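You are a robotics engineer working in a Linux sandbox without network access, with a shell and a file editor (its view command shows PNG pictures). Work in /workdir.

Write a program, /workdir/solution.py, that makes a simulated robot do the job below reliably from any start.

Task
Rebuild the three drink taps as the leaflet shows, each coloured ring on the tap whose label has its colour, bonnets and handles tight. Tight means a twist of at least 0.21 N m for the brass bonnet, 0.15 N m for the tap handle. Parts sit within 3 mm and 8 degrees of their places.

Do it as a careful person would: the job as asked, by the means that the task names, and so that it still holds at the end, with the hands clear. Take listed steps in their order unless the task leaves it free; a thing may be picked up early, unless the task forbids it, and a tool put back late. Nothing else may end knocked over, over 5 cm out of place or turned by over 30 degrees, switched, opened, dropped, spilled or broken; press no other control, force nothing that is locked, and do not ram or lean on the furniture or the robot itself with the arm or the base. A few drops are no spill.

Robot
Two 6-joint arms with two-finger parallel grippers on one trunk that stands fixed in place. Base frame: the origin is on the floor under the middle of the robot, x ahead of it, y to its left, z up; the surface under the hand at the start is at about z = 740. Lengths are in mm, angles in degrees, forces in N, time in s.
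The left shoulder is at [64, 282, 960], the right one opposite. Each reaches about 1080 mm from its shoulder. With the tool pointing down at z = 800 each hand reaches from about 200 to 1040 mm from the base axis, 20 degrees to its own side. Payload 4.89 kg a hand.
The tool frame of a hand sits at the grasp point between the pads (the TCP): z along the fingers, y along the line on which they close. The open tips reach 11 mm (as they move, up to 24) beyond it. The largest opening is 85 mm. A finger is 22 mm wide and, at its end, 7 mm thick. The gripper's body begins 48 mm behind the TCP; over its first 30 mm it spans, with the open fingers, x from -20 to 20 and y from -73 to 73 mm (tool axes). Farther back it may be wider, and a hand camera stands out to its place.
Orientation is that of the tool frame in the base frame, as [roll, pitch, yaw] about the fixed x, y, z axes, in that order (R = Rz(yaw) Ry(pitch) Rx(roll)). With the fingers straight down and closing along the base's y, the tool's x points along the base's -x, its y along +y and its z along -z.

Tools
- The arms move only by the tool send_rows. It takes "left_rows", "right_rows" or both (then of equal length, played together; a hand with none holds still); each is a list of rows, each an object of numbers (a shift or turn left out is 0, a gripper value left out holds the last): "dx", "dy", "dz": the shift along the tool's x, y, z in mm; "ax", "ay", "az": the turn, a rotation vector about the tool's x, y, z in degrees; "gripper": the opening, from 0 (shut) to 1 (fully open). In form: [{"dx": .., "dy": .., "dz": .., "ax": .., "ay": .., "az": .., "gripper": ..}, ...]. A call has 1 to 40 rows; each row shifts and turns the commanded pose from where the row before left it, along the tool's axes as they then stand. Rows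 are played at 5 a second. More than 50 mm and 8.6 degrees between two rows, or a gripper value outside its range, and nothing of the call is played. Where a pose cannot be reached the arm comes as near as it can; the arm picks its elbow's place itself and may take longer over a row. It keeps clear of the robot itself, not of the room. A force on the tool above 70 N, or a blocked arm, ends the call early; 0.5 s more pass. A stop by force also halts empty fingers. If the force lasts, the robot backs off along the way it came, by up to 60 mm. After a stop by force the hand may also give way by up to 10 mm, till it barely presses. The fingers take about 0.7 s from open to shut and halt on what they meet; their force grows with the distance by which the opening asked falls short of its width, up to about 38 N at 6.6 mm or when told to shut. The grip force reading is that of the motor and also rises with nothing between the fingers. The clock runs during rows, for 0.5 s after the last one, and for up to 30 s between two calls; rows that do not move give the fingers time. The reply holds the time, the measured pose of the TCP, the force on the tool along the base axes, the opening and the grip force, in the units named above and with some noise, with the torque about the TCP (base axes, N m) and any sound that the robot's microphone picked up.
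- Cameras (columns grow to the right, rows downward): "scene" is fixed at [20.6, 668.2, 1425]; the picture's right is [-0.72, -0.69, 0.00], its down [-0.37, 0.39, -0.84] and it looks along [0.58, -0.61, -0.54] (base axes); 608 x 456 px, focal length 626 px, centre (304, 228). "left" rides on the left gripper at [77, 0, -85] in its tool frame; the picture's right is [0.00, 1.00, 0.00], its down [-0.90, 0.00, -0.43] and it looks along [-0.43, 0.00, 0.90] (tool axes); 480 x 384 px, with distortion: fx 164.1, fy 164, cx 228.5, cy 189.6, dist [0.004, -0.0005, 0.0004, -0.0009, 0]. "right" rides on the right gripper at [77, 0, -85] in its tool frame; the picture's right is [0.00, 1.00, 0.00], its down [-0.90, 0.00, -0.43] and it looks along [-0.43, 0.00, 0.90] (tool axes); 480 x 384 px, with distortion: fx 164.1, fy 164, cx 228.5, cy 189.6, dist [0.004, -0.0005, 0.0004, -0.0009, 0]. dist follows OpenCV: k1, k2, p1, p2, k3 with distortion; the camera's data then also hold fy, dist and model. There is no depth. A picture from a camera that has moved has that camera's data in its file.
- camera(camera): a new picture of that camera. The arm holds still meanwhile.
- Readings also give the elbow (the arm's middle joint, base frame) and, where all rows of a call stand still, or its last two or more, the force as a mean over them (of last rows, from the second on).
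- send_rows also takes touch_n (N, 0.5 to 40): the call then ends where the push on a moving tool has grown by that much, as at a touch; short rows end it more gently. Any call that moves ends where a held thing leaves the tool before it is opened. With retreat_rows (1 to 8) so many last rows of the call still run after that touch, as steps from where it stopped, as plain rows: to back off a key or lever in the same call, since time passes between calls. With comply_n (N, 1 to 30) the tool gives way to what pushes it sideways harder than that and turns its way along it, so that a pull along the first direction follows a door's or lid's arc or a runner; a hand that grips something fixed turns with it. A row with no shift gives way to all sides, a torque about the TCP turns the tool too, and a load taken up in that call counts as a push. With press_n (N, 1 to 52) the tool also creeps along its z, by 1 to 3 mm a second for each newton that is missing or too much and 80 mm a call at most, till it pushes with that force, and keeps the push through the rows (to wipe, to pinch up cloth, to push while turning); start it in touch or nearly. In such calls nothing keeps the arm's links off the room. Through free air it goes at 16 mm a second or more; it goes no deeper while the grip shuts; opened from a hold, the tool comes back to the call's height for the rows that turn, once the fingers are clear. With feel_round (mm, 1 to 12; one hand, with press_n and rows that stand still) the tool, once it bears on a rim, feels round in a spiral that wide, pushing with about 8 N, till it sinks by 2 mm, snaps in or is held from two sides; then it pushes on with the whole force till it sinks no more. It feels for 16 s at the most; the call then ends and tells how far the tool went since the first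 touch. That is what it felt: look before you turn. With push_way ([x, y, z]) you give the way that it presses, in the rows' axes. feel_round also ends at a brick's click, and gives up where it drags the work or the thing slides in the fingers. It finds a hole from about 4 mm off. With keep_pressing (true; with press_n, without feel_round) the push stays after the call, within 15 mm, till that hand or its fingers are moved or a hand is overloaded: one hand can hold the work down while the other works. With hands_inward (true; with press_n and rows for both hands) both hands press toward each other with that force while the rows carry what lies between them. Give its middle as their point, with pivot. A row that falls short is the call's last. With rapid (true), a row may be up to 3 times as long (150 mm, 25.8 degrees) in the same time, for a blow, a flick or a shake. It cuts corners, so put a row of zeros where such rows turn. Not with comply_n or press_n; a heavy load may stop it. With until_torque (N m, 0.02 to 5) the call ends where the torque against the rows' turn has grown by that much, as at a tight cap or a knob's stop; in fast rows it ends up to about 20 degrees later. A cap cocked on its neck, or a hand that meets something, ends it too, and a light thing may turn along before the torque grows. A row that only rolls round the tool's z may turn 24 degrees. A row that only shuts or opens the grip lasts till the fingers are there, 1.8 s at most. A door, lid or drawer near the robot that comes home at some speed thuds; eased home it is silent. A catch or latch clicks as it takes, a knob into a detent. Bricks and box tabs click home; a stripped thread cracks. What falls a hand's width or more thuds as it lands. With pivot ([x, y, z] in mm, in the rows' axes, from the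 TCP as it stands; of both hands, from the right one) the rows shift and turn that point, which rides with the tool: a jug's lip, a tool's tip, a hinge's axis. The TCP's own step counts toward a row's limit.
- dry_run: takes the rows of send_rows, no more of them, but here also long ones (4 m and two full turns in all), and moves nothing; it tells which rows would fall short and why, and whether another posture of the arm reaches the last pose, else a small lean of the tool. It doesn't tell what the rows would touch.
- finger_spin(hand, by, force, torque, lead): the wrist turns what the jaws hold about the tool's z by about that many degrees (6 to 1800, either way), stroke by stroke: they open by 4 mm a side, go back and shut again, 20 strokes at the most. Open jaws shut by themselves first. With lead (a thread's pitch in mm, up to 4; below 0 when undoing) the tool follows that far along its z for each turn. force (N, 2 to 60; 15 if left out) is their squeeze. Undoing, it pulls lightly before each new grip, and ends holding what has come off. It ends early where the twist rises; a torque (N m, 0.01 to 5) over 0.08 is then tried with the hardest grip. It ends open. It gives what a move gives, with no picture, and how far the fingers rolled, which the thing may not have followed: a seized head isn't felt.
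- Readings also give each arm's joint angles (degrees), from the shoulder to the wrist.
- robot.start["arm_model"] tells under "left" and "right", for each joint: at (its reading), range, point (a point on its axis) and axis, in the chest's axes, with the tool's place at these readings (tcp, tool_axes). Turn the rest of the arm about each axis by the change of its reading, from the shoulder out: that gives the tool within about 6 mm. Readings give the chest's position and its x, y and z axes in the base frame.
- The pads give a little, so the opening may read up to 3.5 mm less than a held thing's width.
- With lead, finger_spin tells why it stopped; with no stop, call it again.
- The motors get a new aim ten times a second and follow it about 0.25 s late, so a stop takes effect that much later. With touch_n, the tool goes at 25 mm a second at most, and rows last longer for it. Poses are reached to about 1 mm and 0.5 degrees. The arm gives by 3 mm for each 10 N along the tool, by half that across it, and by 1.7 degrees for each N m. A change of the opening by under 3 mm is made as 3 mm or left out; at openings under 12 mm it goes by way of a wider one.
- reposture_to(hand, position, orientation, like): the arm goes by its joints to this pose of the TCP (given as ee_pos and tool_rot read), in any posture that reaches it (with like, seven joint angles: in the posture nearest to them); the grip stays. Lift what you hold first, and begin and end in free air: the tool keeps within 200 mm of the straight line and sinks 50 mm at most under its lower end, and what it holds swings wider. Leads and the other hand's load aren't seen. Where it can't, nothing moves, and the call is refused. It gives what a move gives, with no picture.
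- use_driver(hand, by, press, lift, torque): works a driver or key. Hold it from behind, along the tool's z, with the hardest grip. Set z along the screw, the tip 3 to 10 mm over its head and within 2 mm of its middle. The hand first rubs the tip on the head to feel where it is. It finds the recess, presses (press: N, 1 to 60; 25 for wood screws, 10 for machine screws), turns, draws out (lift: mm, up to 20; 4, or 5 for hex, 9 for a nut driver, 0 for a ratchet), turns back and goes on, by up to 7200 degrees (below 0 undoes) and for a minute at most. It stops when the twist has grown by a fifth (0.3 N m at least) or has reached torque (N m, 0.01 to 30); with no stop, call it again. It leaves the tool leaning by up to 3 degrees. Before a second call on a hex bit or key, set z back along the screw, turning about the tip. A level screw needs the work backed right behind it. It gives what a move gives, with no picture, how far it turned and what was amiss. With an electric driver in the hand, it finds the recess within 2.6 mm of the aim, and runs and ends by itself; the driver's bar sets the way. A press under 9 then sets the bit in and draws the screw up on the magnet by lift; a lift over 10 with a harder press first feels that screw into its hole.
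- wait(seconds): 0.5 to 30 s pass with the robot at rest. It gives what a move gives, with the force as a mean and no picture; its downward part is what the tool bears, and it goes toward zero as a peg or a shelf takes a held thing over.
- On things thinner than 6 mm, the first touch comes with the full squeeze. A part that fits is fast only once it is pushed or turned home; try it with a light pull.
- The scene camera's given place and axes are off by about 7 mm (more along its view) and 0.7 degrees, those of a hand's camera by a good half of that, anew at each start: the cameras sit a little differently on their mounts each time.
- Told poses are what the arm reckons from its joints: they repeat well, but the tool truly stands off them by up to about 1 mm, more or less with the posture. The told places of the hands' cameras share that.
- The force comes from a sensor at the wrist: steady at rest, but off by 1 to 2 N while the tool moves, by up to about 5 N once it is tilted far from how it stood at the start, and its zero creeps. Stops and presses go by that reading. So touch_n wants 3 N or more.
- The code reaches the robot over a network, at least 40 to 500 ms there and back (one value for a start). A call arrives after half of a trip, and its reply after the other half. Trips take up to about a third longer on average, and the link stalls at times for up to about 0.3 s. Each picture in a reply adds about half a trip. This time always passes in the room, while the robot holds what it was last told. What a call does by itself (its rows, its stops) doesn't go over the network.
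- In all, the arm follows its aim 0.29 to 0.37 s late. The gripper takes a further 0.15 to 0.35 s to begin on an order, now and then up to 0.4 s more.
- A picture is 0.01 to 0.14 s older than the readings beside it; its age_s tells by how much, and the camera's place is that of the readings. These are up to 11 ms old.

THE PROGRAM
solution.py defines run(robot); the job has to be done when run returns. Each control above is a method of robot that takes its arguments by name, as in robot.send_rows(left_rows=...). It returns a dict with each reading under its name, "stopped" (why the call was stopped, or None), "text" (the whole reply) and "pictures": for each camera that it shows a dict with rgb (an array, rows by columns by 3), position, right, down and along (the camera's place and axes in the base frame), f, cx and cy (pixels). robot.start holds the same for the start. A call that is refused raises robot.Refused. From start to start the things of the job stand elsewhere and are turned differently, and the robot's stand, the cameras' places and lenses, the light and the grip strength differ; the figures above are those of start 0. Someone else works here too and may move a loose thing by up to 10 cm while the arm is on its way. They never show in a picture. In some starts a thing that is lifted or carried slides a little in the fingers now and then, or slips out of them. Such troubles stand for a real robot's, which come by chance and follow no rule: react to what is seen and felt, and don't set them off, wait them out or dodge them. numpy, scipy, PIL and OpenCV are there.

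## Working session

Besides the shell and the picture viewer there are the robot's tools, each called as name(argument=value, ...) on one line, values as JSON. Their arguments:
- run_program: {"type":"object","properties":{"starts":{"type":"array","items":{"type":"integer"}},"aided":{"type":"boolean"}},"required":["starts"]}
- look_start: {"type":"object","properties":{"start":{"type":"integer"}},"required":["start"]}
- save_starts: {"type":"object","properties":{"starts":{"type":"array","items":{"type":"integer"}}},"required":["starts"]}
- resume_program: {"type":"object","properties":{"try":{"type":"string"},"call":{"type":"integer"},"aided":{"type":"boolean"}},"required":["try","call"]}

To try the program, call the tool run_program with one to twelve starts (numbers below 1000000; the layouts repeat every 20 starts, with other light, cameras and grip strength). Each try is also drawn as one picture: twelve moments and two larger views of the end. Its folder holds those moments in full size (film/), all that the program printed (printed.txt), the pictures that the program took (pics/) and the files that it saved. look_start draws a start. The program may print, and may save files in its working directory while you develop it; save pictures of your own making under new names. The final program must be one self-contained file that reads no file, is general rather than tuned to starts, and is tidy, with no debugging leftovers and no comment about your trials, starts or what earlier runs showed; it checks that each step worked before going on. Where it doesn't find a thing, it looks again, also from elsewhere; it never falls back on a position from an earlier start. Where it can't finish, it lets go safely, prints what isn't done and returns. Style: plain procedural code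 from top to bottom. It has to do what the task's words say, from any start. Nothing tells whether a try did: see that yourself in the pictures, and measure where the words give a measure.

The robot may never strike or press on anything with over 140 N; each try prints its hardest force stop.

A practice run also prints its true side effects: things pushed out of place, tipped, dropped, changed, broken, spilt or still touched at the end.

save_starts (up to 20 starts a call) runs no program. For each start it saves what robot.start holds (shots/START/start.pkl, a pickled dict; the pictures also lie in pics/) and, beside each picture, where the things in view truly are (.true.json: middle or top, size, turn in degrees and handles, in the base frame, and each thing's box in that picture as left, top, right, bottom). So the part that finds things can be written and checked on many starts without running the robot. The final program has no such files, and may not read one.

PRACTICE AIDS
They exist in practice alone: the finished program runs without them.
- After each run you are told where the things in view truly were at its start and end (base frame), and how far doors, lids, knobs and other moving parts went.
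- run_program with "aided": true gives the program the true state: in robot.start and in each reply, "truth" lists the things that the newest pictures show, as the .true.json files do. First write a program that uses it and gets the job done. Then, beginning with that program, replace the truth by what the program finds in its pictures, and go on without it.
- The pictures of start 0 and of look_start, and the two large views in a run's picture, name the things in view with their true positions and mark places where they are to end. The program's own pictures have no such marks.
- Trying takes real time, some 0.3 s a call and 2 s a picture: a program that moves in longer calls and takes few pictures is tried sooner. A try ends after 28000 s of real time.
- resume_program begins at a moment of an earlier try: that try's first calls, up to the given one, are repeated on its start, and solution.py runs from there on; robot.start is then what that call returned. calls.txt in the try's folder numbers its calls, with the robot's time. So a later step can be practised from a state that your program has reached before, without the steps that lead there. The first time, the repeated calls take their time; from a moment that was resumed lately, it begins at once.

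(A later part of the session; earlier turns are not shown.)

```bash
cd /workdir; sed -n 420,800p solution.py
```

```text
    rim = np.minimum(np.linalg.norm((outer - beyond) * TONE_WEIGHT, axis=2), 0.6).mean(1)
    mottle = np.linalg.norm((np.concatenate([inner, outer], 1) - top[:, None]) * TONE_WEIGHT, axis=2).mean(1)
    score = rim + 0.5 * np.minimum(top[:, 2] - hole[..., 2].mean(1), 0.8) - mottle
    best = score.argmax()
    return score[best], spots[best, 0], top[best]


def locate(shot, near, shape, span):
    middle = part_match(shot, near, shape, span)[1]
    return part_match(shot, (*middle[:2], near[2]), shape, span / 8)


def stands_out(shot, spot):
    """Whether a spot has a part's colour, or else wood all round it."""
    own = sample(shot['tone'], project(shot, grid(spot[:2], 8, 2, spot[2])))
    around = sample(shot['tone'], project(shot, circle(spot, 32)[:, 0]))
    return max(looks(own, colour).mean() for colour in COLOURS) > 0.25 or looks(around, 'wood').mean() > 0.8


def find_parts(shot):
    """The bushes, bonnets and rings that stand on the table in a picture; any other distinct spot is a stray."""
    eye = camera_pose(shot)[0]
    spots = grid(*AREA, 2.5, TABLE + 9)
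    uv = project(shot, spots)
    tone = sample(shot['tone'], uv)
    ground = (cv2.medianBlur(np.clip(tone * 80 + 128, 0, 255).astype(np.uint8), 31) - 128.0) / 80
    odd = cv2.GaussianBlur(np.linalg.norm((tone - ground) * TONE_WEIGHT, axis=2), (0, 0), 2.5)
    peaks = (odd == cv2.dilate(odd, np.ones((11, 11)))) & (odd > 0.25) & (looks(ground, 'wood') > 0.2)
    peaks &= (sample(shot['clear'], uv) > 0.99) & (np.linalg.norm(spots - eye, axis=2) < SIGHT)
    parts = []
    for spot, below, strength in zip(spots[peaks], ground[peaks], odd[peaks]):
        if clearance(spot) < 3:
            continue
        fits = []
        for shape in SHAPES:
            score, middle, top = locate(shot, (*spot[:2], TABLE), shape, 18)
            colour = colour_of(top - below)
            if colour in SHOWS_AS[shape] and in_sight(shot, middle, 0):
                fits.append(dict(kind=kind_of(shape, colour), at=middle[:2], score=score, range=np.linalg.norm(middle - eye)))
        best = max(fits, key=lambda fit: fit['score'], default=None)
        if best and best['score'] > 0.4:
            parts.append(best)
        elif strength > 0.4 and in_sight(shot, spot, 5) and stands_out(shot, spot):
            parts.append(dict(kind='stray', at=spot[:2], score=0.05, range=np.linalg.norm(spot - eye)))
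    parts.sort(key=lambda part: -part['score'])
    return [part for i, part in enumerate(parts) if all(np.hypot(*(part['at'] - other['at'])) > 20 for other in parts[:i])]


def exact_middle(shot, shape, near, foot=TABLE):
    height, radius = SHAPES[shape]
    outline = np.concatenate([circle((0, 0, foot + height), r) for r in (HOLE_RADIUS, radius)])
    pose, share, _ = fit_outline([shot], (*near, 0), outline, (1.5, 1.2))
    return pose[:2], share


def plan_view(shot, near):
    """What a picture from right above shows at a spot: the part's kind, its middle and, if it lies on its side,
    the direction of its axis. None if no part is there."""
    spots = grid(near, 45, 1.0, TABLE + 15)
    tone = sample(shot['tone'], project(shot, spots))
    table = clearance(spots) > 2
    tint = tone - np.median(tone[table], axis=0)
    glare = (tint[..., :2] < 0).all(2)
    odd = (np.linalg.norm((tint * TONE_WEIGHT)[..., :2], axis=2) > np.where(glare, 0.5, 0.33)) & table
    odd = cv2.morphologyEx(odd.astype(np.uint8), cv2.MORPH_OPEN, np.ones((3, 3)))
    found = []
    for contour in cv2.findContours(odd, cv2.RETR_EXTERNAL, cv2.CHAIN_APPROX_SIMPLE)[0]:
        inside = cv2.fillConvexPoly(np.zeros_like(odd), cv2.convexHull(contour), 1) > 0
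        middle = spots[inside][:, :2].mean(0)
        if not 120 < inside.sum() < 1200 or np.hypot(*(middle - near)) > 25:
            continue
        colour = colour_of(np.median(tint[inside & (odd > 0)], axis=0))
        spread, axes = np.linalg.eigh(np.cov(spots[inside][:, :2].T))
        roundness = max(locate(shot, (*middle, TABLE), shape, 4)[0] for shape in SHAPES)
        lying = np.sqrt(spread[1] / spread[0]) > roundness + 0.76
        across = np.sqrt(12 * spread[1] if lying else 16 * spread[0])
        shape = 'bush' if colour == 'white' else 'bonnet' if colour == 'yellow' and across > 28 else 'ring'
        found.append((kind_of(shape, colour), middle, np.degrees(np.arctan2(axes[1, 0], axes[0, 0])) if lying else None))
    return min(found, key=lambda part: np.hypot(*(part[1] - near)), default=None)


def right_way_up(shot, shape, near):
    """Seen from right above, a part's upper face is plain up to its hole; its lower face is countersunk or hollow."""
    height, radius = SHAPES[shape]
    xy = exact_middle(shot, shape, locate(shot, (*near, TABLE), shape, 4)[1][:2])[0]
    light = shot['rgb'].sum(2, dtype=np.float32)
    hole, inside, face, *between = (sample(light, project(shot, circle((*xy, TABLE + height), r, 36)[:, 0]))
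                                    for r in (3.0, HOLE_RADIUS - 0.9, 7.3, *np.arange(HOLE_RADIUS + 0.9, radius - 2.5, 0.6)))
    contrast = np.maximum(face - hole, 1)
    shade, blur = np.median((face - between) / contrast, axis=1).max(), np.median((inside - hole) / contrast)
    return shade - 0.3 * blur < PLAIN_FACE[shape]


def fit_rack(shot, pose, reaches):
    """Fits the rack's outline against the table: of each side the lower edge where the camera sees that side."""
    outline = rectangle((0, 0, RACK_Z), RACK_HALF, 5.0)
    eye = local(pose, camera_pose(shot)[0])
    outward = outline[:, 1, [1, 0]] * np.sign(outline[:, 0, :2])
    outline[((eye[:2] - outline[:, 0, :2]) * outward).sum(1) > 0, 0, 2] = TABLE
    return fit_outline([shot], pose, outline, reaches, within=1.4)[:2]


def unmasked(shot):
    """The picture for a look between the fingers."""
    return dict(shot, clear=np.ones_like(shot['clear']))


def note_parts(shot):
    """Brings the list of loose parts up to date with a picture."""
    seen = [part for part in find_parts(shot) if part['at'][1] < PARTS_LEFT_LIMIT
            and ('stray' not in part['kind'] or all(np.hypot(*(part['at'] - at)) > 20 for at in world['blanks']))]
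    eye = camera_pose(shot)[0]
    for old in world['parts']:
        spot = np.r_[old['at'], TABLE + 14]
        same = [part for part in seen if np.hypot(*(part['at'] - old['at'])) < 15]
        if same:
            votes = dict(old['votes'])
            votes[same[0]['kind']] = votes.get(same[0]['kind'], 0) + same[0]['score']
            same[0].update(old if old['range'] < same[0]['range'] - 100 else {}, votes=votes, kind=max(votes, key=votes.get))
        elif np.linalg.norm(spot - eye) > min(old['range'] + 50, 450) or not in_sight(shot, spot, 12):
            seen.append(old)
    for part in seen:
        part.setdefault('votes', {part['kind']: part['score']})
    world['parts'] = seen


# Looking round

def tap_at(index):
    return place(world['head'], (TAP_X[index], 0, 0))[:2]


def wrist_yaw(hand, xy, *yaws):
    """Of equally good yaws the one that the wrist reaches with the least turning."""
    middle = heading(hand, xy)
    return min((middle + wrap(yaw - middle) for yaw in yaws),
               key=lambda yaw: (abs(yaw - middle) > WRIST_LIMIT, abs(yaw - arms[hand]['yaw'])))


def move_freely(hand, p, yaw, **options):
    """A move that must not meet anything. False if the held thing was lost on the way."""
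    stopped = move(hand, p, yaw, **options)
    if stopped and 'left the' not in stopped:
        raise RuntimeError('the %s arm was stopped on its way (%s)' % (hand, stopped))
    return not stopped


def travel(hand, xy, z, yaw, height=0.0, opening=None):
    """Up to a safe height, across, and down to z, the other arm parked. False if the held thing was lost on the way."""
    if world['working'] != hand:
        park(world['working'])
        world['working'] = hand
    here = arms[hand]['p']
    height = max(height, world['safe'])
    legs = [((*here[:2], height), None, None)] if here[2] < height - 2 else []
    legs += [((*xy, max(height, z)), yaw, opening)] + ([((*xy, z), None, None)] if z < height else [])
    return all(move_freely(hand, p, leg_yaw, opening=leg_opening, settle=i == len(legs) - 1)
               for i, (p, leg_yaw, leg_opening) in enumerate(legs))


def park(hand):
    travel(hand, PARK[hand][:2], PARK[hand][2], -70 if hand == 'right' else 0, VIEW_Z)


def look(hand, xy, z, yaw):
    """A picture with the TCP as near to xy as the arm reaches."""
    out = np.array(xy, float) - arms[hand]['base']
    xy = arms[hand]['base'] + out * min(1, REACH / np.hypot(*out))
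    z = max(z, world['safe']) if clearance(np.r_[xy, z - 24]) < 60 else z
    travel(hand, xy, z, wrist_yaw(hand, xy, yaw), min(z, VIEW_Z))
    return picture(hand)


def calibrate(hand):
    """Fits a camera's mount and the head's pose to views from all sides. Gives the pose, or None, and the higher views."""
    arm, head = arms[hand], world['head']
    middle = heading(hand, head)
    yaws = sorted(middle + wrap(head[2] + 90 * k - middle) for k in range(4))
    high = [look(hand, tap_at(1), 960, yaw) for yaw in yaws]
    low = []
    for index, k in ((2, 3), (0, 3), (0, 2), (2, 1), (1, 0), (0, 1)):
        travel(hand, tap_at(index), 925, wrist_yaw(hand, tap_at(index), yaws[k]), opening=85)
        low.append(picture(hand))
    for x, y in itertools.product((0, -7, 7), repeat=2):
        pose = fit_outline(high, head + [x, y, 0], head_outline(False), (10, 8))[0]
        pose, _, arm['mount'] = fit_outline(high, pose, head_outline(False), (8, 6, 5, 4, 3), range(3, 6))
        pose, share, arm['mount'] = fit_outline(high + low, pose, head_outline(True), (3, 3, 2, 1.5, 1.5), range(6))
        if share > 0.57:
            return pose, high
        arm['mount'] = np.zeros(6)
    return None, high


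def read_labels(shots):
    """The labels' colours, tap by tap."""
    cover = {}
    for (index, x), colour, shot in itertools.product(enumerate(TAP_X), COLOURS, shots):
        uv = project(shot, place(world['head'], grid((x, LABEL_Y), LABEL_HALF, 2, LABEL_Z)))
        share = (looks(sample(shot['tone'], uv), colour) * sample(shot['clear'], uv)).mean()
        cover[index, colour] = cover.get((index, colour), 0) + share
    return max(itertools.permutations(COLOURS), key=lambda order: sum(cover[pair] for pair in enumerate(order)))


def note_fixtures(shots):
    found = dict(head=rough_head(shots), rack=rough_rack(shots), leaflet=rough_leaflet(shots))
    world.update({name: pose for name, pose in found.items() if pose is not None})


def survey():
    """Finds the head, the rack, the leaflet and the loose parts, and calibrates both hand cameras on the head."""
    shots = []
    for shift in (0, -60, 40):
        shots += [look('left', (x + shift, y + shift / 2), VIEW_Z, yaw + shift / 2) for x, y, yaw in VIEWS['left']]
        note_fixtures(shots)
        head, close = calibrate('left') if 'head' in world and 'rack' in world else (None, None)
        if head is not None:
            break
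    else:
        raise RuntimeError('the tap head and the rack were not both found')
    note_fixtures(shots)
    world.update(head=head, table=layers(shots, TABLE, 'wood')[0].max(0))
    world['labels'] = read_labels(close)
    for shot in shots:
        note_parts(shot)
    orient_rack(find_rack())
    calibrate('right')


def head_in_place(shot, index, frontal):
    """Checks the head against a picture taken over a tap; a view of all the labels also follows a small shift."""
    fits = [fit_outline([shot], world['head'], head_outline(False), reaches) for reaches in ((1.5, 1.2), (4, 2, 1.5))]
    pose, share, _ = fits[int(fits[1][1] > fits[0][1] + 0.1)]
    shift = np.hypot(*(place(pose, (TAP_X[index], 0, 0))[:2] - tap_at(index)))
    if frontal and share > 0.7 and shift > 0.6:
        world['head'] = pose
        return True
    return share > 0.5 and shift < 2


def find_head_again(height):
    for spread in (0, 90):
        head = world['head']
        shots = [look('left', head[:2] + spread * direction(yaw), max(height, 1000), yaw)
                 for yaw in head[2] + np.array([30, 90, 150])]
        pose = rough_head(shots)
        if pose is not None:
            pose, share, _ = fit_outline(shots, pose, head_outline(False), (5, 4, 3, 2, 1.5))
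            if share > 0.45:
                world['head'] = pose
                return
    raise RuntimeError('the tap head was not found again')


def find_rack():
    """Measures the rack from right above it, and gives that picture."""
    for yaw in world['rack'][2] + np.array([180, 180, 120, 240, 90]):
        before = world['rack']
        shot = look('left', before[:2] + CAMERA_AT[0] * direction(yaw), 960, yaw)
        pose, share = fit_rack(shot, before, (4, 3, 2, 1.5))
        if share < 0.65:
            pose = rough_rack([shot])
            if pose is None:
                continue
            pose[2] = before[2] + wrap(2 * (pose[2] - before[2])) / 2
            pose, share = fit_rack(shot, pose, (5, 3, 2, 1.5))
        world['rack'] = pose
        if share > 0.62 and np.hypot(*(pose - before)[:2]) < 25:
            return shot
    raise RuntimeError('the rack was not found again')


def orient_rack(shot):
    """Seen from above, the handles' dark tops stand out over the rack's edge on their side; the levers do not."""
    tops = [[(1.2 * RACK_X[kind], y, 850) for y in RACK_Y] for kind in ('lever', 'handle')]
    levers, handles = sample(shot['tone'], project(shot, place(world['rack'], tops)))[..., 2].mean(1)
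    world['rack'][2] += 180 if levers < handles else 0


# Picking up and carrying

def shape_of(kind):
    return kind.split()[-1]


def holding(hand):
    return arms[hand]['held'] is not None and abs(reading(hand, 'width') - arms[hand]['width']) < 2.5


def release(hand):
    grip(hand, HOLD[shape_of(arms[hand]['held'])]['opening'])
    arms[hand]['held'] = None


def seize(hand, kind, width=None):
    """Shuts the jaws on a part, and opens them again if what they meet is not as wide as it should be."""
    arms[hand].update(held=kind, width=grip(hand, 0), gripped_at=measured(hand)[0][2])
    if abs(arms[hand]['width'] - (width or HOLD[shape_of(kind)]['width'])) > 1.8:
        release(hand)
    return holding(hand)


def hand_points(opening):
    """Points on the gripper and its camera, in the frame of a level hand with z up."""
    half = opening / 2
    levels = ((-22, 11, half + 8), (0, 11, half + 11), (20, 13, half + 24),
              (48, 20, half + 42), (78, 20, half + 42), (78, 33, 22))
    points = [(i * x, j * y, z) for z, x, y in levels for i in (-1, 0, 1) for j in (-1, 1)]
    return np.array(points + [(-x, y, z) for x in (57, 85, 112) for y in (-22, 22) for z in (74, 110)], float)


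def hand_room(xy, z, yaw, opening):
    """The gap between a level hand and the head, the rack and the leaflet."""
    return clearance(place((*xy, yaw), hand_points(opening)) + [0, 0, z]).min()


def table_room(xy, z, yaw, opening):
    """The gap round a hand close over the table, loose parts included."""
    points = place((*xy, yaw), hand_points(opening))
    low = points[points[:, 2] + z < TABLE + 30, :2]
    gaps = [max(np.linalg.norm(low - other['at'], axis=1).min(initial=99) - 16, 0) for other in world['parts']]
    return min([hand_room(xy, z, yaw, opening)] + gaps)


def grasp_yaw(hand, xy, hold, wish):
    """The yaw nearest to the one wished for at which the hand has room round a part."""
    yaws = heading(hand, xy) + np.arange(-160, 161, 5)
    return max(yaws, key=lambda yaw: min(table_room(xy, hold['take'], yaw, hold['opening']), 15) - 0.01 * abs(yaw - wish))


def reaches(hand, xy, margin=0.0):
    """Whether the hand gets down to the table there: neither too far out, nor too close beside the trunk."""
    near_enough = np.linalg.norm(xy - arms[hand]['base'], axis=-1) < REACH - margin
    return near_enough & (xy[..., 0] > 200 + 0.4 * abs(xy[..., 1]) + margin)


def forget(part):
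    world['parts'] = [other for other in world['parts'] if other is not part]


def remember(kind, at):
    world['parts'].append(dict(kind=kind, at=at, range=400, votes={kind: 1}))
    return world['parts'][-1]


def candidates(kind):
    """The known parts of a kind, nearest first, and after them the strays."""
    return sorted((part for part in world['parts'] if part['kind'] in (kind, 'stray')),
                  key=lambda part: (part['kind'] != kind, np.linalg.norm(part['at'] - arms['left']['base'])))


def look_around(hand, xy):
    for yaw in arms[hand]['yaw'] + np.array([0, 150]):
        note_parts(look(hand, xy, 980, yaw))


def search(kind):
    """Looks over the whole table, from more and more sides, until a part of this kind shows."""
    for turn, hand in itertools.product((0, 130, -130), ('left', 'right')):
        for x, y, yaw in VIEWS[hand]:
            note_parts(look(hand, (x - abs(turn), y), VIEW_Z, yaw + turn))
            if candidates(kind):
                return
    raise RuntimeError('no %s was found' % kind)


def approach(hand, kind, xy, yaw):
    """Brings the open hand close over a part on the table and looks between the fingers."""
    hold = HOLD[shape_of(kind)]
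    if hand_room(xy, hold['take'], yaw, hold['opening']) < -3:
        raise RuntimeError('the hand has no room round the %s' % kind)
    travel(hand, xy, hold['take'] + 36, yaw, opening=hold['opening'])
    return unmasked(picture(hand))


def pick(hand, kind, xy, width=None, tilt=0.0):
    """Goes down round a part, the hand leaning by tilt, and grips it."""
    sine = np.sin(np.radians(tilt))
    xy, take = xy + 21 * sine * direction(arms[hand]['yaw']), HOLD[shape_of(kind)]['take'] + 10 * abs(sine)
    move(hand, (*xy, take + 20), lean=turn_y(tilt), settle=True)
    move(hand, (*xy, take), lean=turn_y(tilt), step=5, touch_n=6)
    return measured(hand)[0][2] < take + 3 and seize(hand, kind, width)
```

```bash
cd /workdir; sed -n 800,1149p solution.py
```

```text
    return measured(hand)[0][2] < take + 3 and seize(hand, kind, width)


def take_part(hand, part):
    """Takes an upright part off the table. False if it is not there, or not in the jaws afterwards."""
    kind, shape = part['kind'], shape_of(part['kind'])
    forget(part)
    yaw = grasp_yaw(hand, part['at'], HOLD[shape], wrist_yaw(hand, part['at'], world['head'][2] + 90))
    shot = approach(hand, kind, part['at'], yaw)
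    score, middle, top = locate(shot, (*part['at'], TABLE), shape, 9)
    xy = exact_middle(shot, shape, middle[:2])[0]
    colour = max(COLOURS, key=lambda name: np.dot(top[:2] * TONE_WEIGHT[:2], HUES[name][:2]))
    if score > GOOD_MATCH and kind_of(shape, colour) == kind and pick(hand, kind, xy):
        return True
    look_around(hand, part['at'])
    for other in world['parts']:
        if other['kind'] == kind and np.linalg.norm(other['at'] - part['at']) < 6:
            other.update(kind='stray', votes={'stray': 10})
    return False


def free_spot(near, behind=(0.0, 0.0)):
    """A clear piece of table that both arms reach, with nothing in the way from there to behind it."""
    spots = grid(*AREA, MAP_STEP, TABLE + 5)
    good = cv2.blur(world['table'], (21, 21)) > 0.93
    for hand in arms:
        good &= reaches(hand, spots[..., :2], 50)
    for shift in np.linspace((0, 0, 0), (*behind, 0), 4):
        good &= clearance(spots + shift) > 75
        for part in world['parts']:
            good &= np.linalg.norm((spots + shift)[..., :2] - part['at'], axis=2) > 65
    if not good.any():
        raise RuntimeError('there is no free spot on the table')
    return min(spots[good][:, :2], key=lambda spot: np.linalg.norm(spot - near))


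def carry(hand, xy, z, yaw):
    """Brings the held part to xy and z. If it is lost on the way, looks where it went and gives False.

    A small part stays close over the table as far as the hand has room, so that it cannot fall far."""
    arm = arms[hand]
    shape = shape_of(arm['held'])
    low, arrived = HOLD[shape]['take'] + LOW_CARRY, False
    if shape in SHAPES and arm['p'][2] < low + 5:
        poses = np.linspace((*arm['p'][:2], arm['yaw']), (*xy, yaw), 60)
        room = np.array([hand_room(pose[:2], low, pose[2], arm['width']) for pose in poses])
        count = np.logical_and.accumulate(room >= min(25, room[0] - 1)).sum()
        for pose in poses[[0, count - 1]]:
            if holding(hand):
                move_freely(hand, (*pose[:2], low), pose[2], step=25)
        arrived = count == len(poses) and z <= low
    if holding(hand) and not arrived:
        travel(hand, xy, z, yaw, HOLD[shape]['carry'])
    if not holding(hand):
        world['fallen'].add(arm['held'])
        arm['held'] = None
        look_around(hand, arm['p'][:2])
    return holding(hand)


def set_down(hand):
    """Stands the held part on the nearest free spot."""
    kind = arms[hand]['held']
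    hold = HOLD[shape_of(kind)]
    spot = free_spot(arms[hand]['p'][:2])
    if carry(hand, spot, hold['take'] + LOW_CARRY, grasp_yaw(hand, spot, hold, arms[hand]['yaw'])):
        move(hand, (*spot, hold['take'] + 12), settle=True)
        move(hand, (*spot, hold['take'] - 2), step=4, touch_n=4)
        release(hand)
        remember(kind, spot)


def tip_over(yaw):
    """The right hand leans the part that it holds, the side toward its camera up, and lets it settle on the table."""
    lean = turn_y(TIP_TO)
    spot = free_spot(TIP_AT, 240 * direction(yaw))
    if carry('right', spot, HOLD[shape_of(arms['right']['held'])]['take'] + LOW_CARRY, yaw):
        move_freely('right', (*spot, TABLE + 42), yaw, lean=lean, settle=True)
        move('right', (*spot, TABLE + 15), yaw, lean, step=3, touch_n=4)
        release('right')
        move_freely('right', (*spot, TABLE + 90), yaw, lean=lean)
        move_freely('right', (*spot, TABLE + 130), yaw, settle=True)
        look_around('right', spot)


def look_down_on(hand, at):
    """A picture with the camera right above a spot, as low as there is room for."""
    views = [(at + CAMERA_AT[0] * direction(yaw), z, yaw) for z in (776, 795, 850, world['safe'])
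             for yaw in heading(hand, at) + np.array([150, -150, 120, -120, 90, -90, 60, -60])]
    xy, z, yaw = next(view for view in views if view[1] > 850 or (reaches(hand, view[0]) and table_room(*view, 50) > 15))
    travel(hand, xy, z, wrist_yaw(hand, xy, yaw), opening=50)
    return picture(hand)


def stand_up(stray):
    """Looks closely at a part that may have fallen over, and returns it if it stands upright.

    A part on its side or upside down is given a quarter turn instead, always the same way round."""
    forget(stray)
    hand = 'right' if reaches('right', stray['at']) else 'left'
    shot = look_down_on(hand, stray['at'])
    seen = plan_view(shot, stray['at'])
    shape = shape_of(stray['kind'])
    if seen is None and shape in SHAPES and locate(shot, (*stray['at'], TABLE), shape, 6)[0] > GOOD_MATCH:
        seen = stray['kind'], stray['at'], None
    if seen is None:
        world['blanks'].append(stray['at'])
        return look_around(hand, stray['at'])
    kind, at, axis = seen
    if axis is None and right_way_up(shot, shape_of(kind), at):
        return remember(kind, at)
    world['fallen'].add(kind)
    hold, wish = HOLD[shape_of(kind)], heading('right', TIP_AT) - 70
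    if axis is None:
        yaw, by_ends = grasp_yaw(hand, at, hold, wish), False
    else:
        grasps = [(wrist_yaw(hand, at, axis + 90 * k), k % 2) for k in range(4)]
        merits = [min(table_room(at, hold['take'], yaw, hold['opening']), 6) - 4 * by_ends - 0.002 * abs(yaw - wish)
                  if abs(yaw - heading(hand, at)) < WRIST_LIMIT else -np.inf for yaw, by_ends in grasps]
        yaw, by_ends = grasps[np.argmax(merits)]
    tipping = hand == 'right' and not by_ends
    approach(hand, kind, at, yaw)
    if not pick(hand, kind, at, SHAPES[shape_of(kind)][0] if by_ends else None, TIP_FROM if tipping else 0.0):
        look_around(hand, at)
    elif tipping:
        tip_over(wish)
    else:
        set_down(hand)


def fetch_part(kind):
    """Gets a bush, a bonnet or a ring into the left hand; the right hand brings over what is out of its reach."""
    for _ in range(16):
        if not candidates(kind):
            search(kind)
        part = candidates(kind)[0]
        if part['kind'] != kind or kind in world['fallen']:
            part = stand_up(part)
        if part is None or part['kind'] != kind:
            continue
        if reaches('left', part['at']):
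            if take_part('left', part):
                return
        elif take_part('right', part):
            set_down('right')
    raise RuntimeError('the %s could not be picked up' % kind)


def rack_slot(kind, rack):
    return place(rack, (RACK_X[kind], RACK_Y[world[kind]], 0))[:2]


def fetch_from_rack(kind):
    """Gets the next lever or handle into the left hand."""
    hold = HOLD[kind]
    for _ in range(5):
        find_rack()
        rack = world['rack']
        xy = rack_slot(kind, rack)
        travel('left', xy, hold['take'] + 38, wrist_yaw('left', xy, rack[2] + 180), opening=hold['opening'])
        shot = picture('left')
        pose, share = fit_rack(shot, rack, (3, 2))
        in_place = share > 0.4 and np.linalg.norm(rack_slot(kind, pose) - xy) < 4
        if in_place and not move('left', (*xy, hold['take']), step=5, touch_n=6) and seize('left', kind):
            move('left', (*xy, hold['take'] + 30), step=8)
            return
    raise RuntimeError('no %s could be taken from the rack' % kind)


# Assembling

def height():
    return measured('left')[0][2]


def pressing(rows, force, **options):
    """Plays rows while the left hand presses down; returns why they were stopped, or None."""
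    stopped = send('left', rows, press_n=force, **options)['stopped']
    p, rotation = measured('left')
    set_belief('left', p - [0, 0, 0.3 * max(reading('left', 'contact_force')[2], 0)], rotation)
    return stopped


def lower_home(aim, top, seat):
    """Lowers the held part from top to seat, feeling for the way where it meets a rim. True if it got there."""
    kind, yaw = arms['left']['held'], arms['left']['yaw']
    move('left', (*aim, top), settle=True)
    for radius in (3, 4, 6, 0):
        move('left', (*aim, seat - 5), yaw, step=3, touch_n=4)
        before = height()
        if radius and before > seat + 3.5 and holding('left'):
            pressing([{}] * 5, 6, feel_round=radius)
        if not holding('left'):
            # It may have dropped into its place: feel for it there.
            move('left', (*aim, top), yaw)
            release('left')
            return not move('left', (*aim, seat + 2), yaw, step=5, touch_n=4) and seize('left', kind)
        if height() < seat + 3.5:
            return True
        if height() > before - 2:
            move('left', (*aim, before + 4), yaw, settle=True)
    return False


def let_go():
    release('left')
    move('left', arms['left']['p'] + [0, 0, 30], step=15)


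def put_back(hand):
    """Returns the held part to the table or to its place in the rack."""
    kind = arms[hand]['held']
    if kind not in RACK_X:
        return set_down(hand)
    xy, take = rack_slot(kind, world['rack']), HOLD[kind]['take']
    if carry(hand, xy, take + 45, wrist_yaw(hand, xy, world['rack'][2] + 180)):
        lower_home(xy, take + 40, take)
    if holding(hand):
        let_go()


def over_tap(index):
    """Brings the held part over its tap. Returns where the TCP has to go down, or None if the part was lost."""
    shape = shape_of(arms['left']['held'])
    hold = HOLD[shape]
    for _ in range(3):
        head = world['head']
        yaw = wrist_yaw('left', tap_at(index), *((head[2], head[2] + 180) if shape == 'lever' else (head[2] + 90,)))
        if not carry('left', tap_at(index), hold['hover'], yaw):
            return None
        shot = picture('left')
        if head_in_place(shot, index, shape != 'lever'):
            break
        find_head_again(hold['carry'])
    else:
        raise RuntimeError('the tap head is not where it was measured')
    if shape not in SHAPES:
        return tap_at(index)
    foot = shot['tcp'][2] - (arms['left']['gripped_at'] - TABLE)
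    middle = part_match(unmasked(shot), (*shot['tcp'][:2], foot), shape, 6)[1]
    xy, share = exact_middle(unmasked(shot), shape, middle[:2], foot)
    off_middle = np.dot(xy - shot['tcp'][:2], direction(yaw)) if share > 0.3 else 0.0
    return tap_at(index) - off_middle * direction(yaw)


def regrip(index, z):
    """Lets go, winds the wrist back as far as it goes and takes hold again."""
    kind, xy = arms['left']['held'], tap_at(index)
    release('left')
    move('left', (*xy, z), heading('left', xy) + WRIST_LIMIT - 2, settle=True)
    world['zero'] = reading('left', 'moment')[2]
    return seize('left', kind)


def turn_left_over(index):
    return arms['left']['yaw'] - (heading('left', tap_at(index)) - WRIST_LIMIT + 2)


def nudge(angle):
    """Turns the held part a little; returns the torque with which it then resists being tightened."""
    send('left', [{'az': angle}, {}, {}])
    set_belief('left', arms['left']['p'], measured('left')[1])
    return reading('left', 'moment')[2] - world['zero']


def tighten(thread, index):
    """Turns on in small steps while the twist grows. True when it is firm, or stays high while the pads slip."""
    twists = []
    while turn_left_over(index) > 8:
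        twists.append(nudge(4.0))
        high = sum(twist > thread['enough'] for twist in twists)
        if high > 10 or (high > 1 and twists[-1] > thread['firm']):
            return True
        if len(twists) > 3 and max(twists[-4:]) < 0.06:
            break
    return False


def screw_down(kind, index):
    """Turns a bonnet or a handle down its thread and tightens it. What binds before the thread's end is backed off."""
    thread, turned = THREAD[kind], 0.0
    for _ in range(18):
        start, count = arms['left']['yaw'], int(turn_left_over(index) / 22)
        stopped = count > 0 and pressing([{'az': 22.0}] * count, 3, until_torque=0.12)
        if stopped and turned + start - arms['left']['yaw'] < thread['turn']:
            pressing([{'az': -22.0}] * max(1, int((start - arms['left']['yaw']) / 22)), 3)
        elif stopped and tighten(thread, index):
            if kind == 'handle':
                # The lever has twisted in its slot; this takes it back toward straight.
                nudge(-8.0)
            return True
        turned += start - arms['left']['yaw']
        if turn_left_over(index) < 60 and not regrip(index, min(height(), thread['hold'])):
            break
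    return False


def mount(kind, index):
    """Fetches one part and fits it to a tap."""
    shape = shape_of(kind)
    hold = HOLD[shape]
    for _ in range(5):
        if shape in RACK_X:
            fetch_from_rack(kind)
        else:
            fetch_part(kind)
        aim = over_tap(index)
        if aim is not None and lower_home(aim, hold['hover'] - 3, hold['seat']):
            break
        if holding('left'):
            move('left', (*arms['left']['p'][:2], hold['hover']), step=8)
            put_back('left')
    else:
        raise RuntimeError('the %s did not go onto its tap' % kind)
    if shape in RACK_X:
        world[kind] += 1
    tight = shape not in THREAD or screw_down(kind, index)
    if shape == 'handle':
        world['safe'] = 1010
    if holding('left'):
        let_go()
    if not tight:
        raise RuntimeError('the %s did not get tight' % kind)


def clear_hands():
    """Puts down what the working hand still holds and takes it out of the way."""
    hand = world['working']
    try:
        if holding(hand):
            put_back(hand)
        park(hand)
    except Exception as trouble:
        print('The %s hand could not be cleared: %s.' % (hand, trouble))
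        grip(hand, 50)


def run(robot):
    begin(robot)
    steps = [(shape, index) for shape in ('lever', 'bush', 'bonnet', 'ring', 'handle') for index in range(3)]
    try:
        survey()
        while steps:
            shape, index = steps[0]
            mount(kind_of(shape, world['labels'][index]), index)
            steps.pop(0)
    except Exception as trouble:
        left_over = ', '.join('%s on tap %d' % (shape, index + 1) for shape, index in steps)
        print('Stopped: %s. Not done: %s.' % (trouble, left_over))
    clear_hands()
```

```bash
cd /workdir; ls runs/036_start309 runs/036_start309/pics | head -80; cut -c1-260 runs/036_start309/calls.txt | sed -n 40,110p
```

```text
runs/036_start309:
calls.txt
film
film.png
pics
printed.txt
solution.py

runs/036_start309/pics:
000_left.json
000_left.png
000_right.json
000_right.png
000_scene.json
000_scene.png
004_left.json
004_left.png
006_left.json
006_left.png
009_left.json
009_left.png
011_left.json
011_left.png
013_left.json
013_left.png
016_left.json
016_left.png
019_left.json
019_left.png
021_left.json
021_left.png
023_left.json
023_left.png
026_left.json
026_left.png
030_left.json
030_left.png
034_left.json
034_left.png
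039_left.json
039_left.png
044_left.json
044_left.png
049_left.json
049_left.png
053_left.json
053_left.png
057_left.json
057_left.png
063_right.json
063_right.png
065_right.json
065_right.png
068_right.json
068_right.png
070_right.json
070_right.png
074_right.json
074_right.png
078_right.json
078_right.png
083_right.json
083_right.png
088_right.json
088_right.png
092_right.json
092_right.png
097_right.json
097_right.png
102_left.json
102_left.png
106_left.json
106_left.png
115_left.json
115_left.png
118_left.json
118_left.png
120_left.json
120_left.png
124_left.json
40 52.5 s camera
41 53.4 s send_rows
42 55.0 s send_rows
43 56.5 s send_rows
44 56.5 s camera
45 60.3 s send_rows
46 62.2 s send_rows
47 62.2 s camera
48 63.4 s send_rows
49 66.4 s send_rows
50 71.5 s send_rows
51 71.5 s camera
52 74.0 s send_rows
53 74.1 s camera
54 76.6 s send_rows
55 76.7 s camera
56 79.2 s send_rows
57 79.3 s camera
58 80.6 s send_rows
59 82.0 s send_rows
60 82.1 s camera
61 83.0 s send_rows
62 84.6 s send_rows
63 86.1 s send_rows
64 86.1 s camera
65 87.0 s send_rows
66 88.7 s send_rows
67 90.1 s send_rows
68 90.2 s camera
69 91.1 s send_rows
70 93.0 s send_rows
71 94.4 s send_rows
72 94.5 s camera
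73 95.4 s send_rows
74 97.2 s send_rows
75 98.7 s send_rows
76 98.8 s camera
77 99.7 s send_rows
78 101.3 s send_rows
79 102.8 s send_rows
80 102.8 s camera
81 104.4 s send_rows
82 109.8 s send_rows
83 112.7 s send_rows
84 112.7 s camera
85 114.6 s send_rows
86 116.3 s send_rows
87 116.3 s camera
88 118.7 s send_rows
89 120.1 s send_rows
90 121.6 s send_rows
91 122.8 s send_rows
92 124.5 s send_rows
93 125.3 s send_rows
94 126.8 s send_rows
95 126.8 s camera
96 130.6 s send_rows
97 130.7 s camera
98 134.7 s send_rows
99 134.7 s camera
100 136.0 s send_rows
101 137.7 s send_rows
102 137.9 s camera
103 140.2 s send_rows
104 141.7 s send_rows
105 142.9 s send_rows
106 144.4 s send_rows
107 146.3 s send_rows
108 146.3 s camera
109 147.6 s send_rows
110 149.3 s send_rows
```

View /workdir/runs/036_start309/film.png

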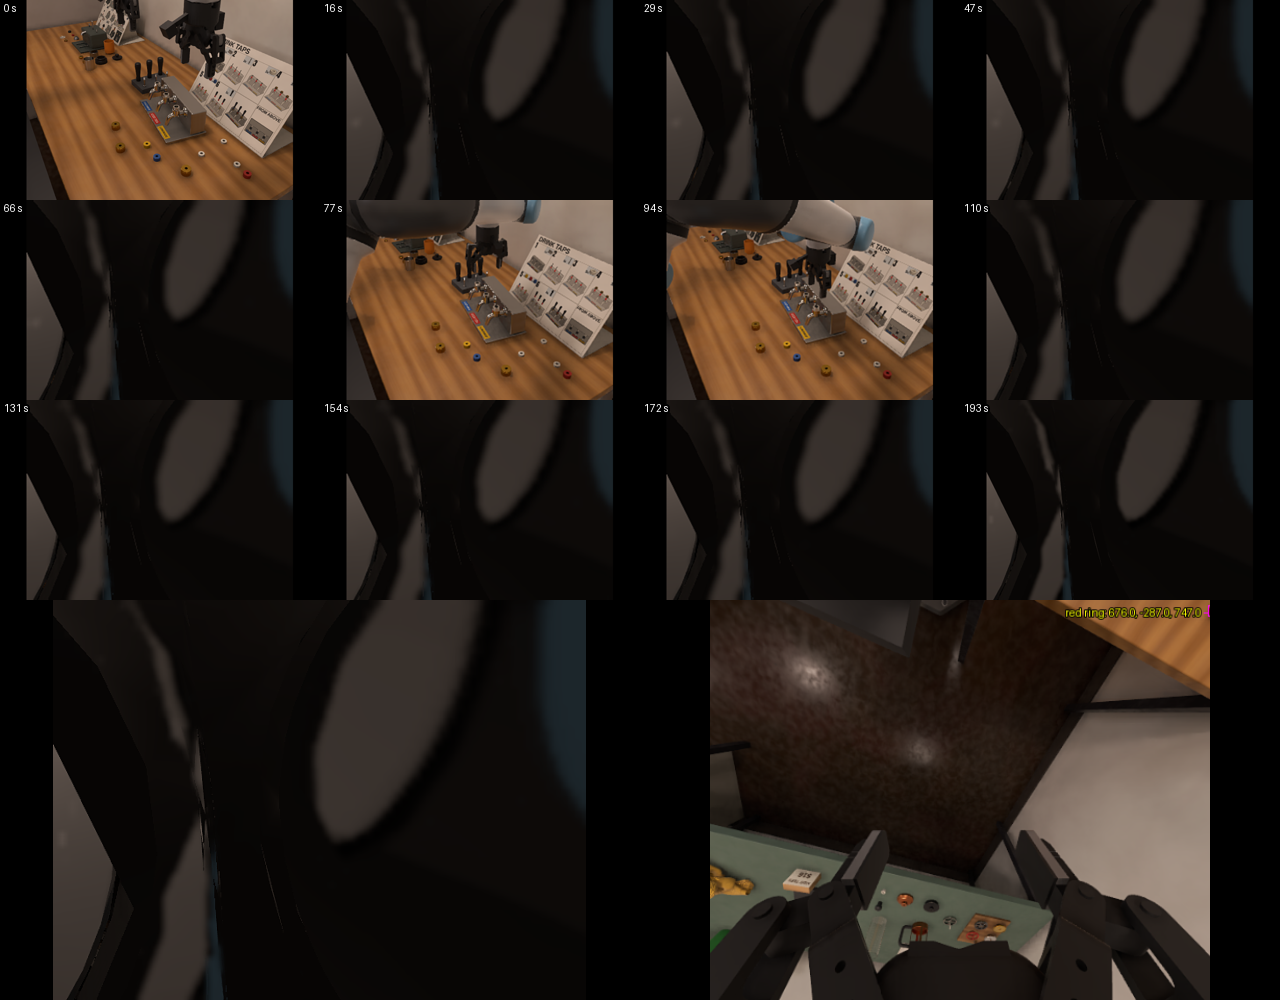

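```bash
cd /workdir; ls runs/036_start309/pics | tail -42 | grep png | tr '\n' ' '; echo; cat runs/036_start309/calls.txt | sed -n 82,145p | tr '\n' ';'; echo; ls runs/036_start311/pics | grep png | tail -24 | tr '\n' ' '; cat runs/036_start311/calls.txt | sed -n 82,165p | tr '\n' ';'; cat dev/pic.py; cat dev/logwrap.py; cat build.sh
```

```text
070_right.png 074_right.png 078_right.png 083_right.png 088_right.png 092_right.png 097_right.png 102_left.png 106_left.png 115_left.png 118_left.png 120_left.png 124_left.png 131_left.png 134_left.png 141_left.png 144_left.png 151_left.png 155_left.png 161_left.png 165_left.png 
82 109.8 s send_rows;83 112.7 s send_rows;84 112.7 s camera;85 114.6 s send_rows;86 116.3 s send_rows;87 116.3 s camera;88 118.7 s send_rows;89 120.1 s send_rows;90 121.6 s send_rows;91 122.8 s send_rows;92 124.5 s send_rows;93 125.3 s send_rows;94 126.8 s send_rows;95 126.8 s camera;96 130.6 s send_rows;97 130.7 s camera;98 134.7 s send_rows;99 134.7 s camera;100 136.0 s send_rows;101 137.7 s send_rows;102 137.9 s camera;103 140.2 s send_rows;104 141.7 s send_rows;105 142.9 s send_rows;106 144.4 s send_rows;107 146.3 s send_rows;108 146.3 s camera;109 147.6 s send_rows;110 149.3 s send_rows;111 149.4 s camera;112 151.7 s send_rows;113 152.9 s send_rows;114 154.2 s send_rows;115 155.6 s send_rows;116 157.5 s send_rows;117 157.6 s camera;118 158.9 s send_rows;119 160.5 s send_rows;120 160.6 s camera;121 162.9 s send_rows;122 164.2 s send_rows;123 165.4 s send_rows;124 166.9 s send_rows;125 168.7 s send_rows;126 168.8 s camera;127 170.1 s send_rows;128 171.7 s send_rows;129 171.8 s camera;130 174.1 s send_rows;131 175.6 s send_rows;132 177.0 s send_rows;133 178.5 s send_rows;134 180.3 s send_rows;135 180.4 s camera;136 181.7 s send_rows;137 183.3 s send_rows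;138 183.4 s camera;139 185.7 s send_rows;140 187.2 s send_rows;141 188.4 s send_rows;142 190.1 s send_rows;143 192.9 s send_rows;
070_right.png 074_right.png 078_right.png 083_right.png 088_right.png 093_right.png 097_right.png 103_left.png 107_left.png 115_left.png 123_left.png 127_left.png 136_left.png 139_left.png 141_left.png 145_left.png 152_left.png 155_left.png 162_left.png 165_left.png 172_left.png 175_left.png 182_left.png 185_left.png 82 118.7 s send_rows;83 121.4 s send_rows;84 121.6 s camera;85 123.7 s send_rows;86 125.5 s send_rows;87 125.7 s camera;88 128.1 s send_rows;89 129.7 s send_rows;90 131.3 s send_rows;91 132.7 s send_rows;92 134.4 s send_rows;93 136.1 s send_rows;94 136.3 s camera;95 138.0 s send_rows;96 140.9 s send_rows;97 142.3 s send_rows;98 143.5 s send_rows;99 144.6 s send_rows;100 147.2 s send_rows;101 147.3 s camera;102 149.7 s send_rows;103 152.3 s send_rows;104 152.5 s camera;105 155.0 s send_rows;106 156.6 s send_rows;107 158.1 s send_rows;108 159.5 s send_rows;109 161.7 s send_rows;110 162.7 s send_rows;111 164.3 s send_rows;112 164.4 s camera;113 168.4 s send_rows;114 168.6 s camera;115 172.9 s send_rows;116 173.2 s camera;117 175.5 s send_rows;118 178.1 s send_rows;119 178.4 s camera;120 180.9 s send_rows;121 182.5 s send_rows;122 184.0 s send_rows;123 185.6 s send_rows;124 187.6 s send_rows;125 187.8 s camera;126 189.2 s send_rows;127 191.0 s send_rows;128 191.2 s camera;129 193.7 s send_rows;130 195.3 s send_rows;131 196.7 s send_rows;132 198.2 s send_rows;133 200.2 s send_rows;134 200.4 s camera;135 201.9 s send_rows;136 203.6 s send_rows;137 203.8 s camera;138 206.3 s send_rows;139 207.9 s send_rows;140 209.3 s send_rows;141 210.8 s send_rows;142 212.8 s send_rows;143 213.0 s camera;144 214.4 s send_rows;145 216.2 s send_rows;146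 216.4 s camera;147 218.9 s send_rows;148 220.5 s send_rows;149 222.1 s send_rows;150 223.7 s send_rows;151 225.6 s send_rows;152 225.8 s camera;153 227.3 s send_rows;154 229.1 s send_rows;155 229.2 s camera;156 231.7 s send_rows;157 233.1 s send_rows;158 234.6 s send_rows;159 236.4 s send_rows;160 239.2 s send_rows;# pic.py out cols scale crop run:idx ...   (nearest camera entry at or before idx)
from data import *
def get(run,idx):
    d=glob.glob(f'/workdir/runs/{run}*')[0] if '_' in run else sorted(glob.glob(f'/workdir/runs/*_start{run}'))[-1]
    log=pickle.load(open(d+'/log.pkl','rb'))
    while log[idx][0]!='camera': idx-=1
    r=unpack(log[idx][2]); im=np.ascontiguousarray(list(r['pictures'].values())[0]['rgb'][...,::-1])
    return im,r,idx
if __name__=='__main__':
    a=sys.argv; ims=[]; crop=None if a[4]=='-' else [int(x) for x in a[4].split(',')]
    for s in a[5:]:
        run,idx=s.split(':'); im,r,i=get(run,int(idx))
        if crop: im=im[crop[1]:crop[3],crop[0]:crop[2]]
        im=cv2.resize(im,None,fx=float(a[3]),fy=float(a[3]),interpolation=cv2.INTER_CUBIC); cv2.putText(im,f'{run}:{i}',(3,14),0,0.5,(0,255,0),1); ims.append(im)
    mont(ims,'/workdir/v/'+a[1],int(a[2]))


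import pickle
np.set_printoptions(precision=2,suppress=True,linewidth=250)
class Log:
    def __init__(s,robot):
        s.robot=robot; s.start=robot.start; s.Refused=robot.Refused; s.log=[('start',{},s.pack(robot.start))]; s.truth=robot.start.get('truth'); s.n=0; s.out=open('log.txt','w')
    def pack(s,r):
        r=dict(r); r.pop('text',None)
        if r.get('pictures'): r['pictures']={k:dict(v,rgb=cv2.imencode('.png',v['rgb'])[1]) for k,v in r['pictures'].items()}
        return r
    def __getattr__(s,n):
        f=getattr(s.robot,n)
        def g(**kw):
            r=f(**kw); s.log.append((n,kw,s.pack(r))); s.n+=1
            if r.get('truth'): s.truth=r['truth']
            for k in r:
                if ('sound' in k or 'hear' in k) and r[k]: log('SOUND',k,r[k])
            return r
        return g
    def note(s,*a): s.log.append(('note',a,{}))
    def save(s):
        pickle.dump(s.log,open('log.pkl','wb')); s.out.close()
def log(*a):
    r=io['robot']; t=' '.join(str(x) for x in a).replace('np.float64','').replace('np.float32','').replace('array','')
    r.note(t); r.out.write(f"[{r.n}|{len(r.log)-1}|{io['reply']['time_s']:.0f}s] {t}\n"); r.out.flush()
real_run=run
def run(robot):
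    robot=Log(robot)
    try: (main if 'main' in globals() else real_run)(robot)
    finally:
        log('END'); robot.save()
# build.sh dev [extra.py] | final
cd /workdir
if [ "$1" = final ]; then cat src/[a-z]_*.py | grep -v '#D$' | sed -E 's/^( *).*#R (.*)$/\1\2/' > solution.py
else cat src/[a-z]_*.py dev/logwrap.py $2 > solution.py; fi
python -m py_compile solution.py && wc -l solution.py
```

```bash
cd /workdir; cat > dev/pp.py <<'E'
# pp.py out cols scale run:pic ...
import sys,cv2,glob,numpy as np
a=sys.argv; ims=[]
for s in a[4:]:
    run,p=s.split(':'); d=sorted(glob.glob(f'/workdir/runs/*{run}'))[-1]
    f=glob.glob(f'{d}/pics/{int(p):03d}_*.png')[0]; im=cv2.imread(f); im=cv2.resize(im,None,fx=float(a[3]),fy=float(a[3]),interpolation=cv2.INTER_CUBIC)
    cv2.putText(im,s,(3,14),0,0.5,(0,255,0),1); ims.append(im)
c=int(a[2])
while len(ims)%c: ims.append(0*ims[0])
cv2.imwrite('/workdir/v/'+a[1],np.vstack([np.hstack(ims[i:i+c]) for i in range(0,len(ims),c)]))
E
python dev/pp.py a.png 3 1 start309:106 start309:115 start309:118 start311:127 start311:136 start311:139; cat runs/036_start309/pics/115_left.json; echo; cat runs/036_start311/pics/136_left.json; ls dev; ls runs | wc -l
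```

```text
{"position": [624.5, 100.4, 1065.9], "right": [-0.9853, 0.1711, 0.0026], "down": [0.1555, 0.8886, 0.4315], "along": [0.0715, 0.4256, -0.9021], "f": 164.1, "cx": 228.5, "cy": 189.6, "fy": 164.0, "dist": [0.004, -0.0005, 0.0004, -0.0009, 0], "model": "radial", "age_s": 0.032}
{"position": [700.5, 38.7, 1065.7], "right": [-0.9846, 0.1752, 0.0008], "down": [0.1584, 0.8886, 0.4305], "along": [0.0747, 0.4239, -0.9026], "f": 164.1, "cx": 228.5, "cy": 189.6, "fy": 164.0, "dist": [0.004, -0.0005, 0.0004, -0.0009, 0], "model": "radial", "age_s": 0.088}ba1.py
ba2.py
base.py
cal.npy
chk.py
cs.py
d1.py
data.py
e1.py
e10.py
e11.py
e12.py
e13.py
e14.py
e15.py
e16.py
e2.py
e3.py
e4.py
e5.py
e6.py
e7.py
e8.py
e9.py
ev.sh
geo.py
lint.py
logwrap.py
model.py
mont.py
off.py
pic.py
pp.py
rough.pkl
show.sh
sum.sh
t1.py
t10.py
t11.py
t12.py
t13.py
t14.py
t15.py
t16.py
t17.py
t18.py
t19.py
t2.py
t20.py
t21.py
t22.py
t23.py
t24.py
t25.py
t26.py
t27.py
t28.py
t29.py
t3.py
t30.py
t31.py
t4.py
t5.py
t6.py
t7.py
t8.py
t9.py
tilts.py
top.py
tr.py
tr2.py
x0.npy
x1.py
x2.py
x3.py
x4.py
x5.py
x6.py
x7.py
121
```

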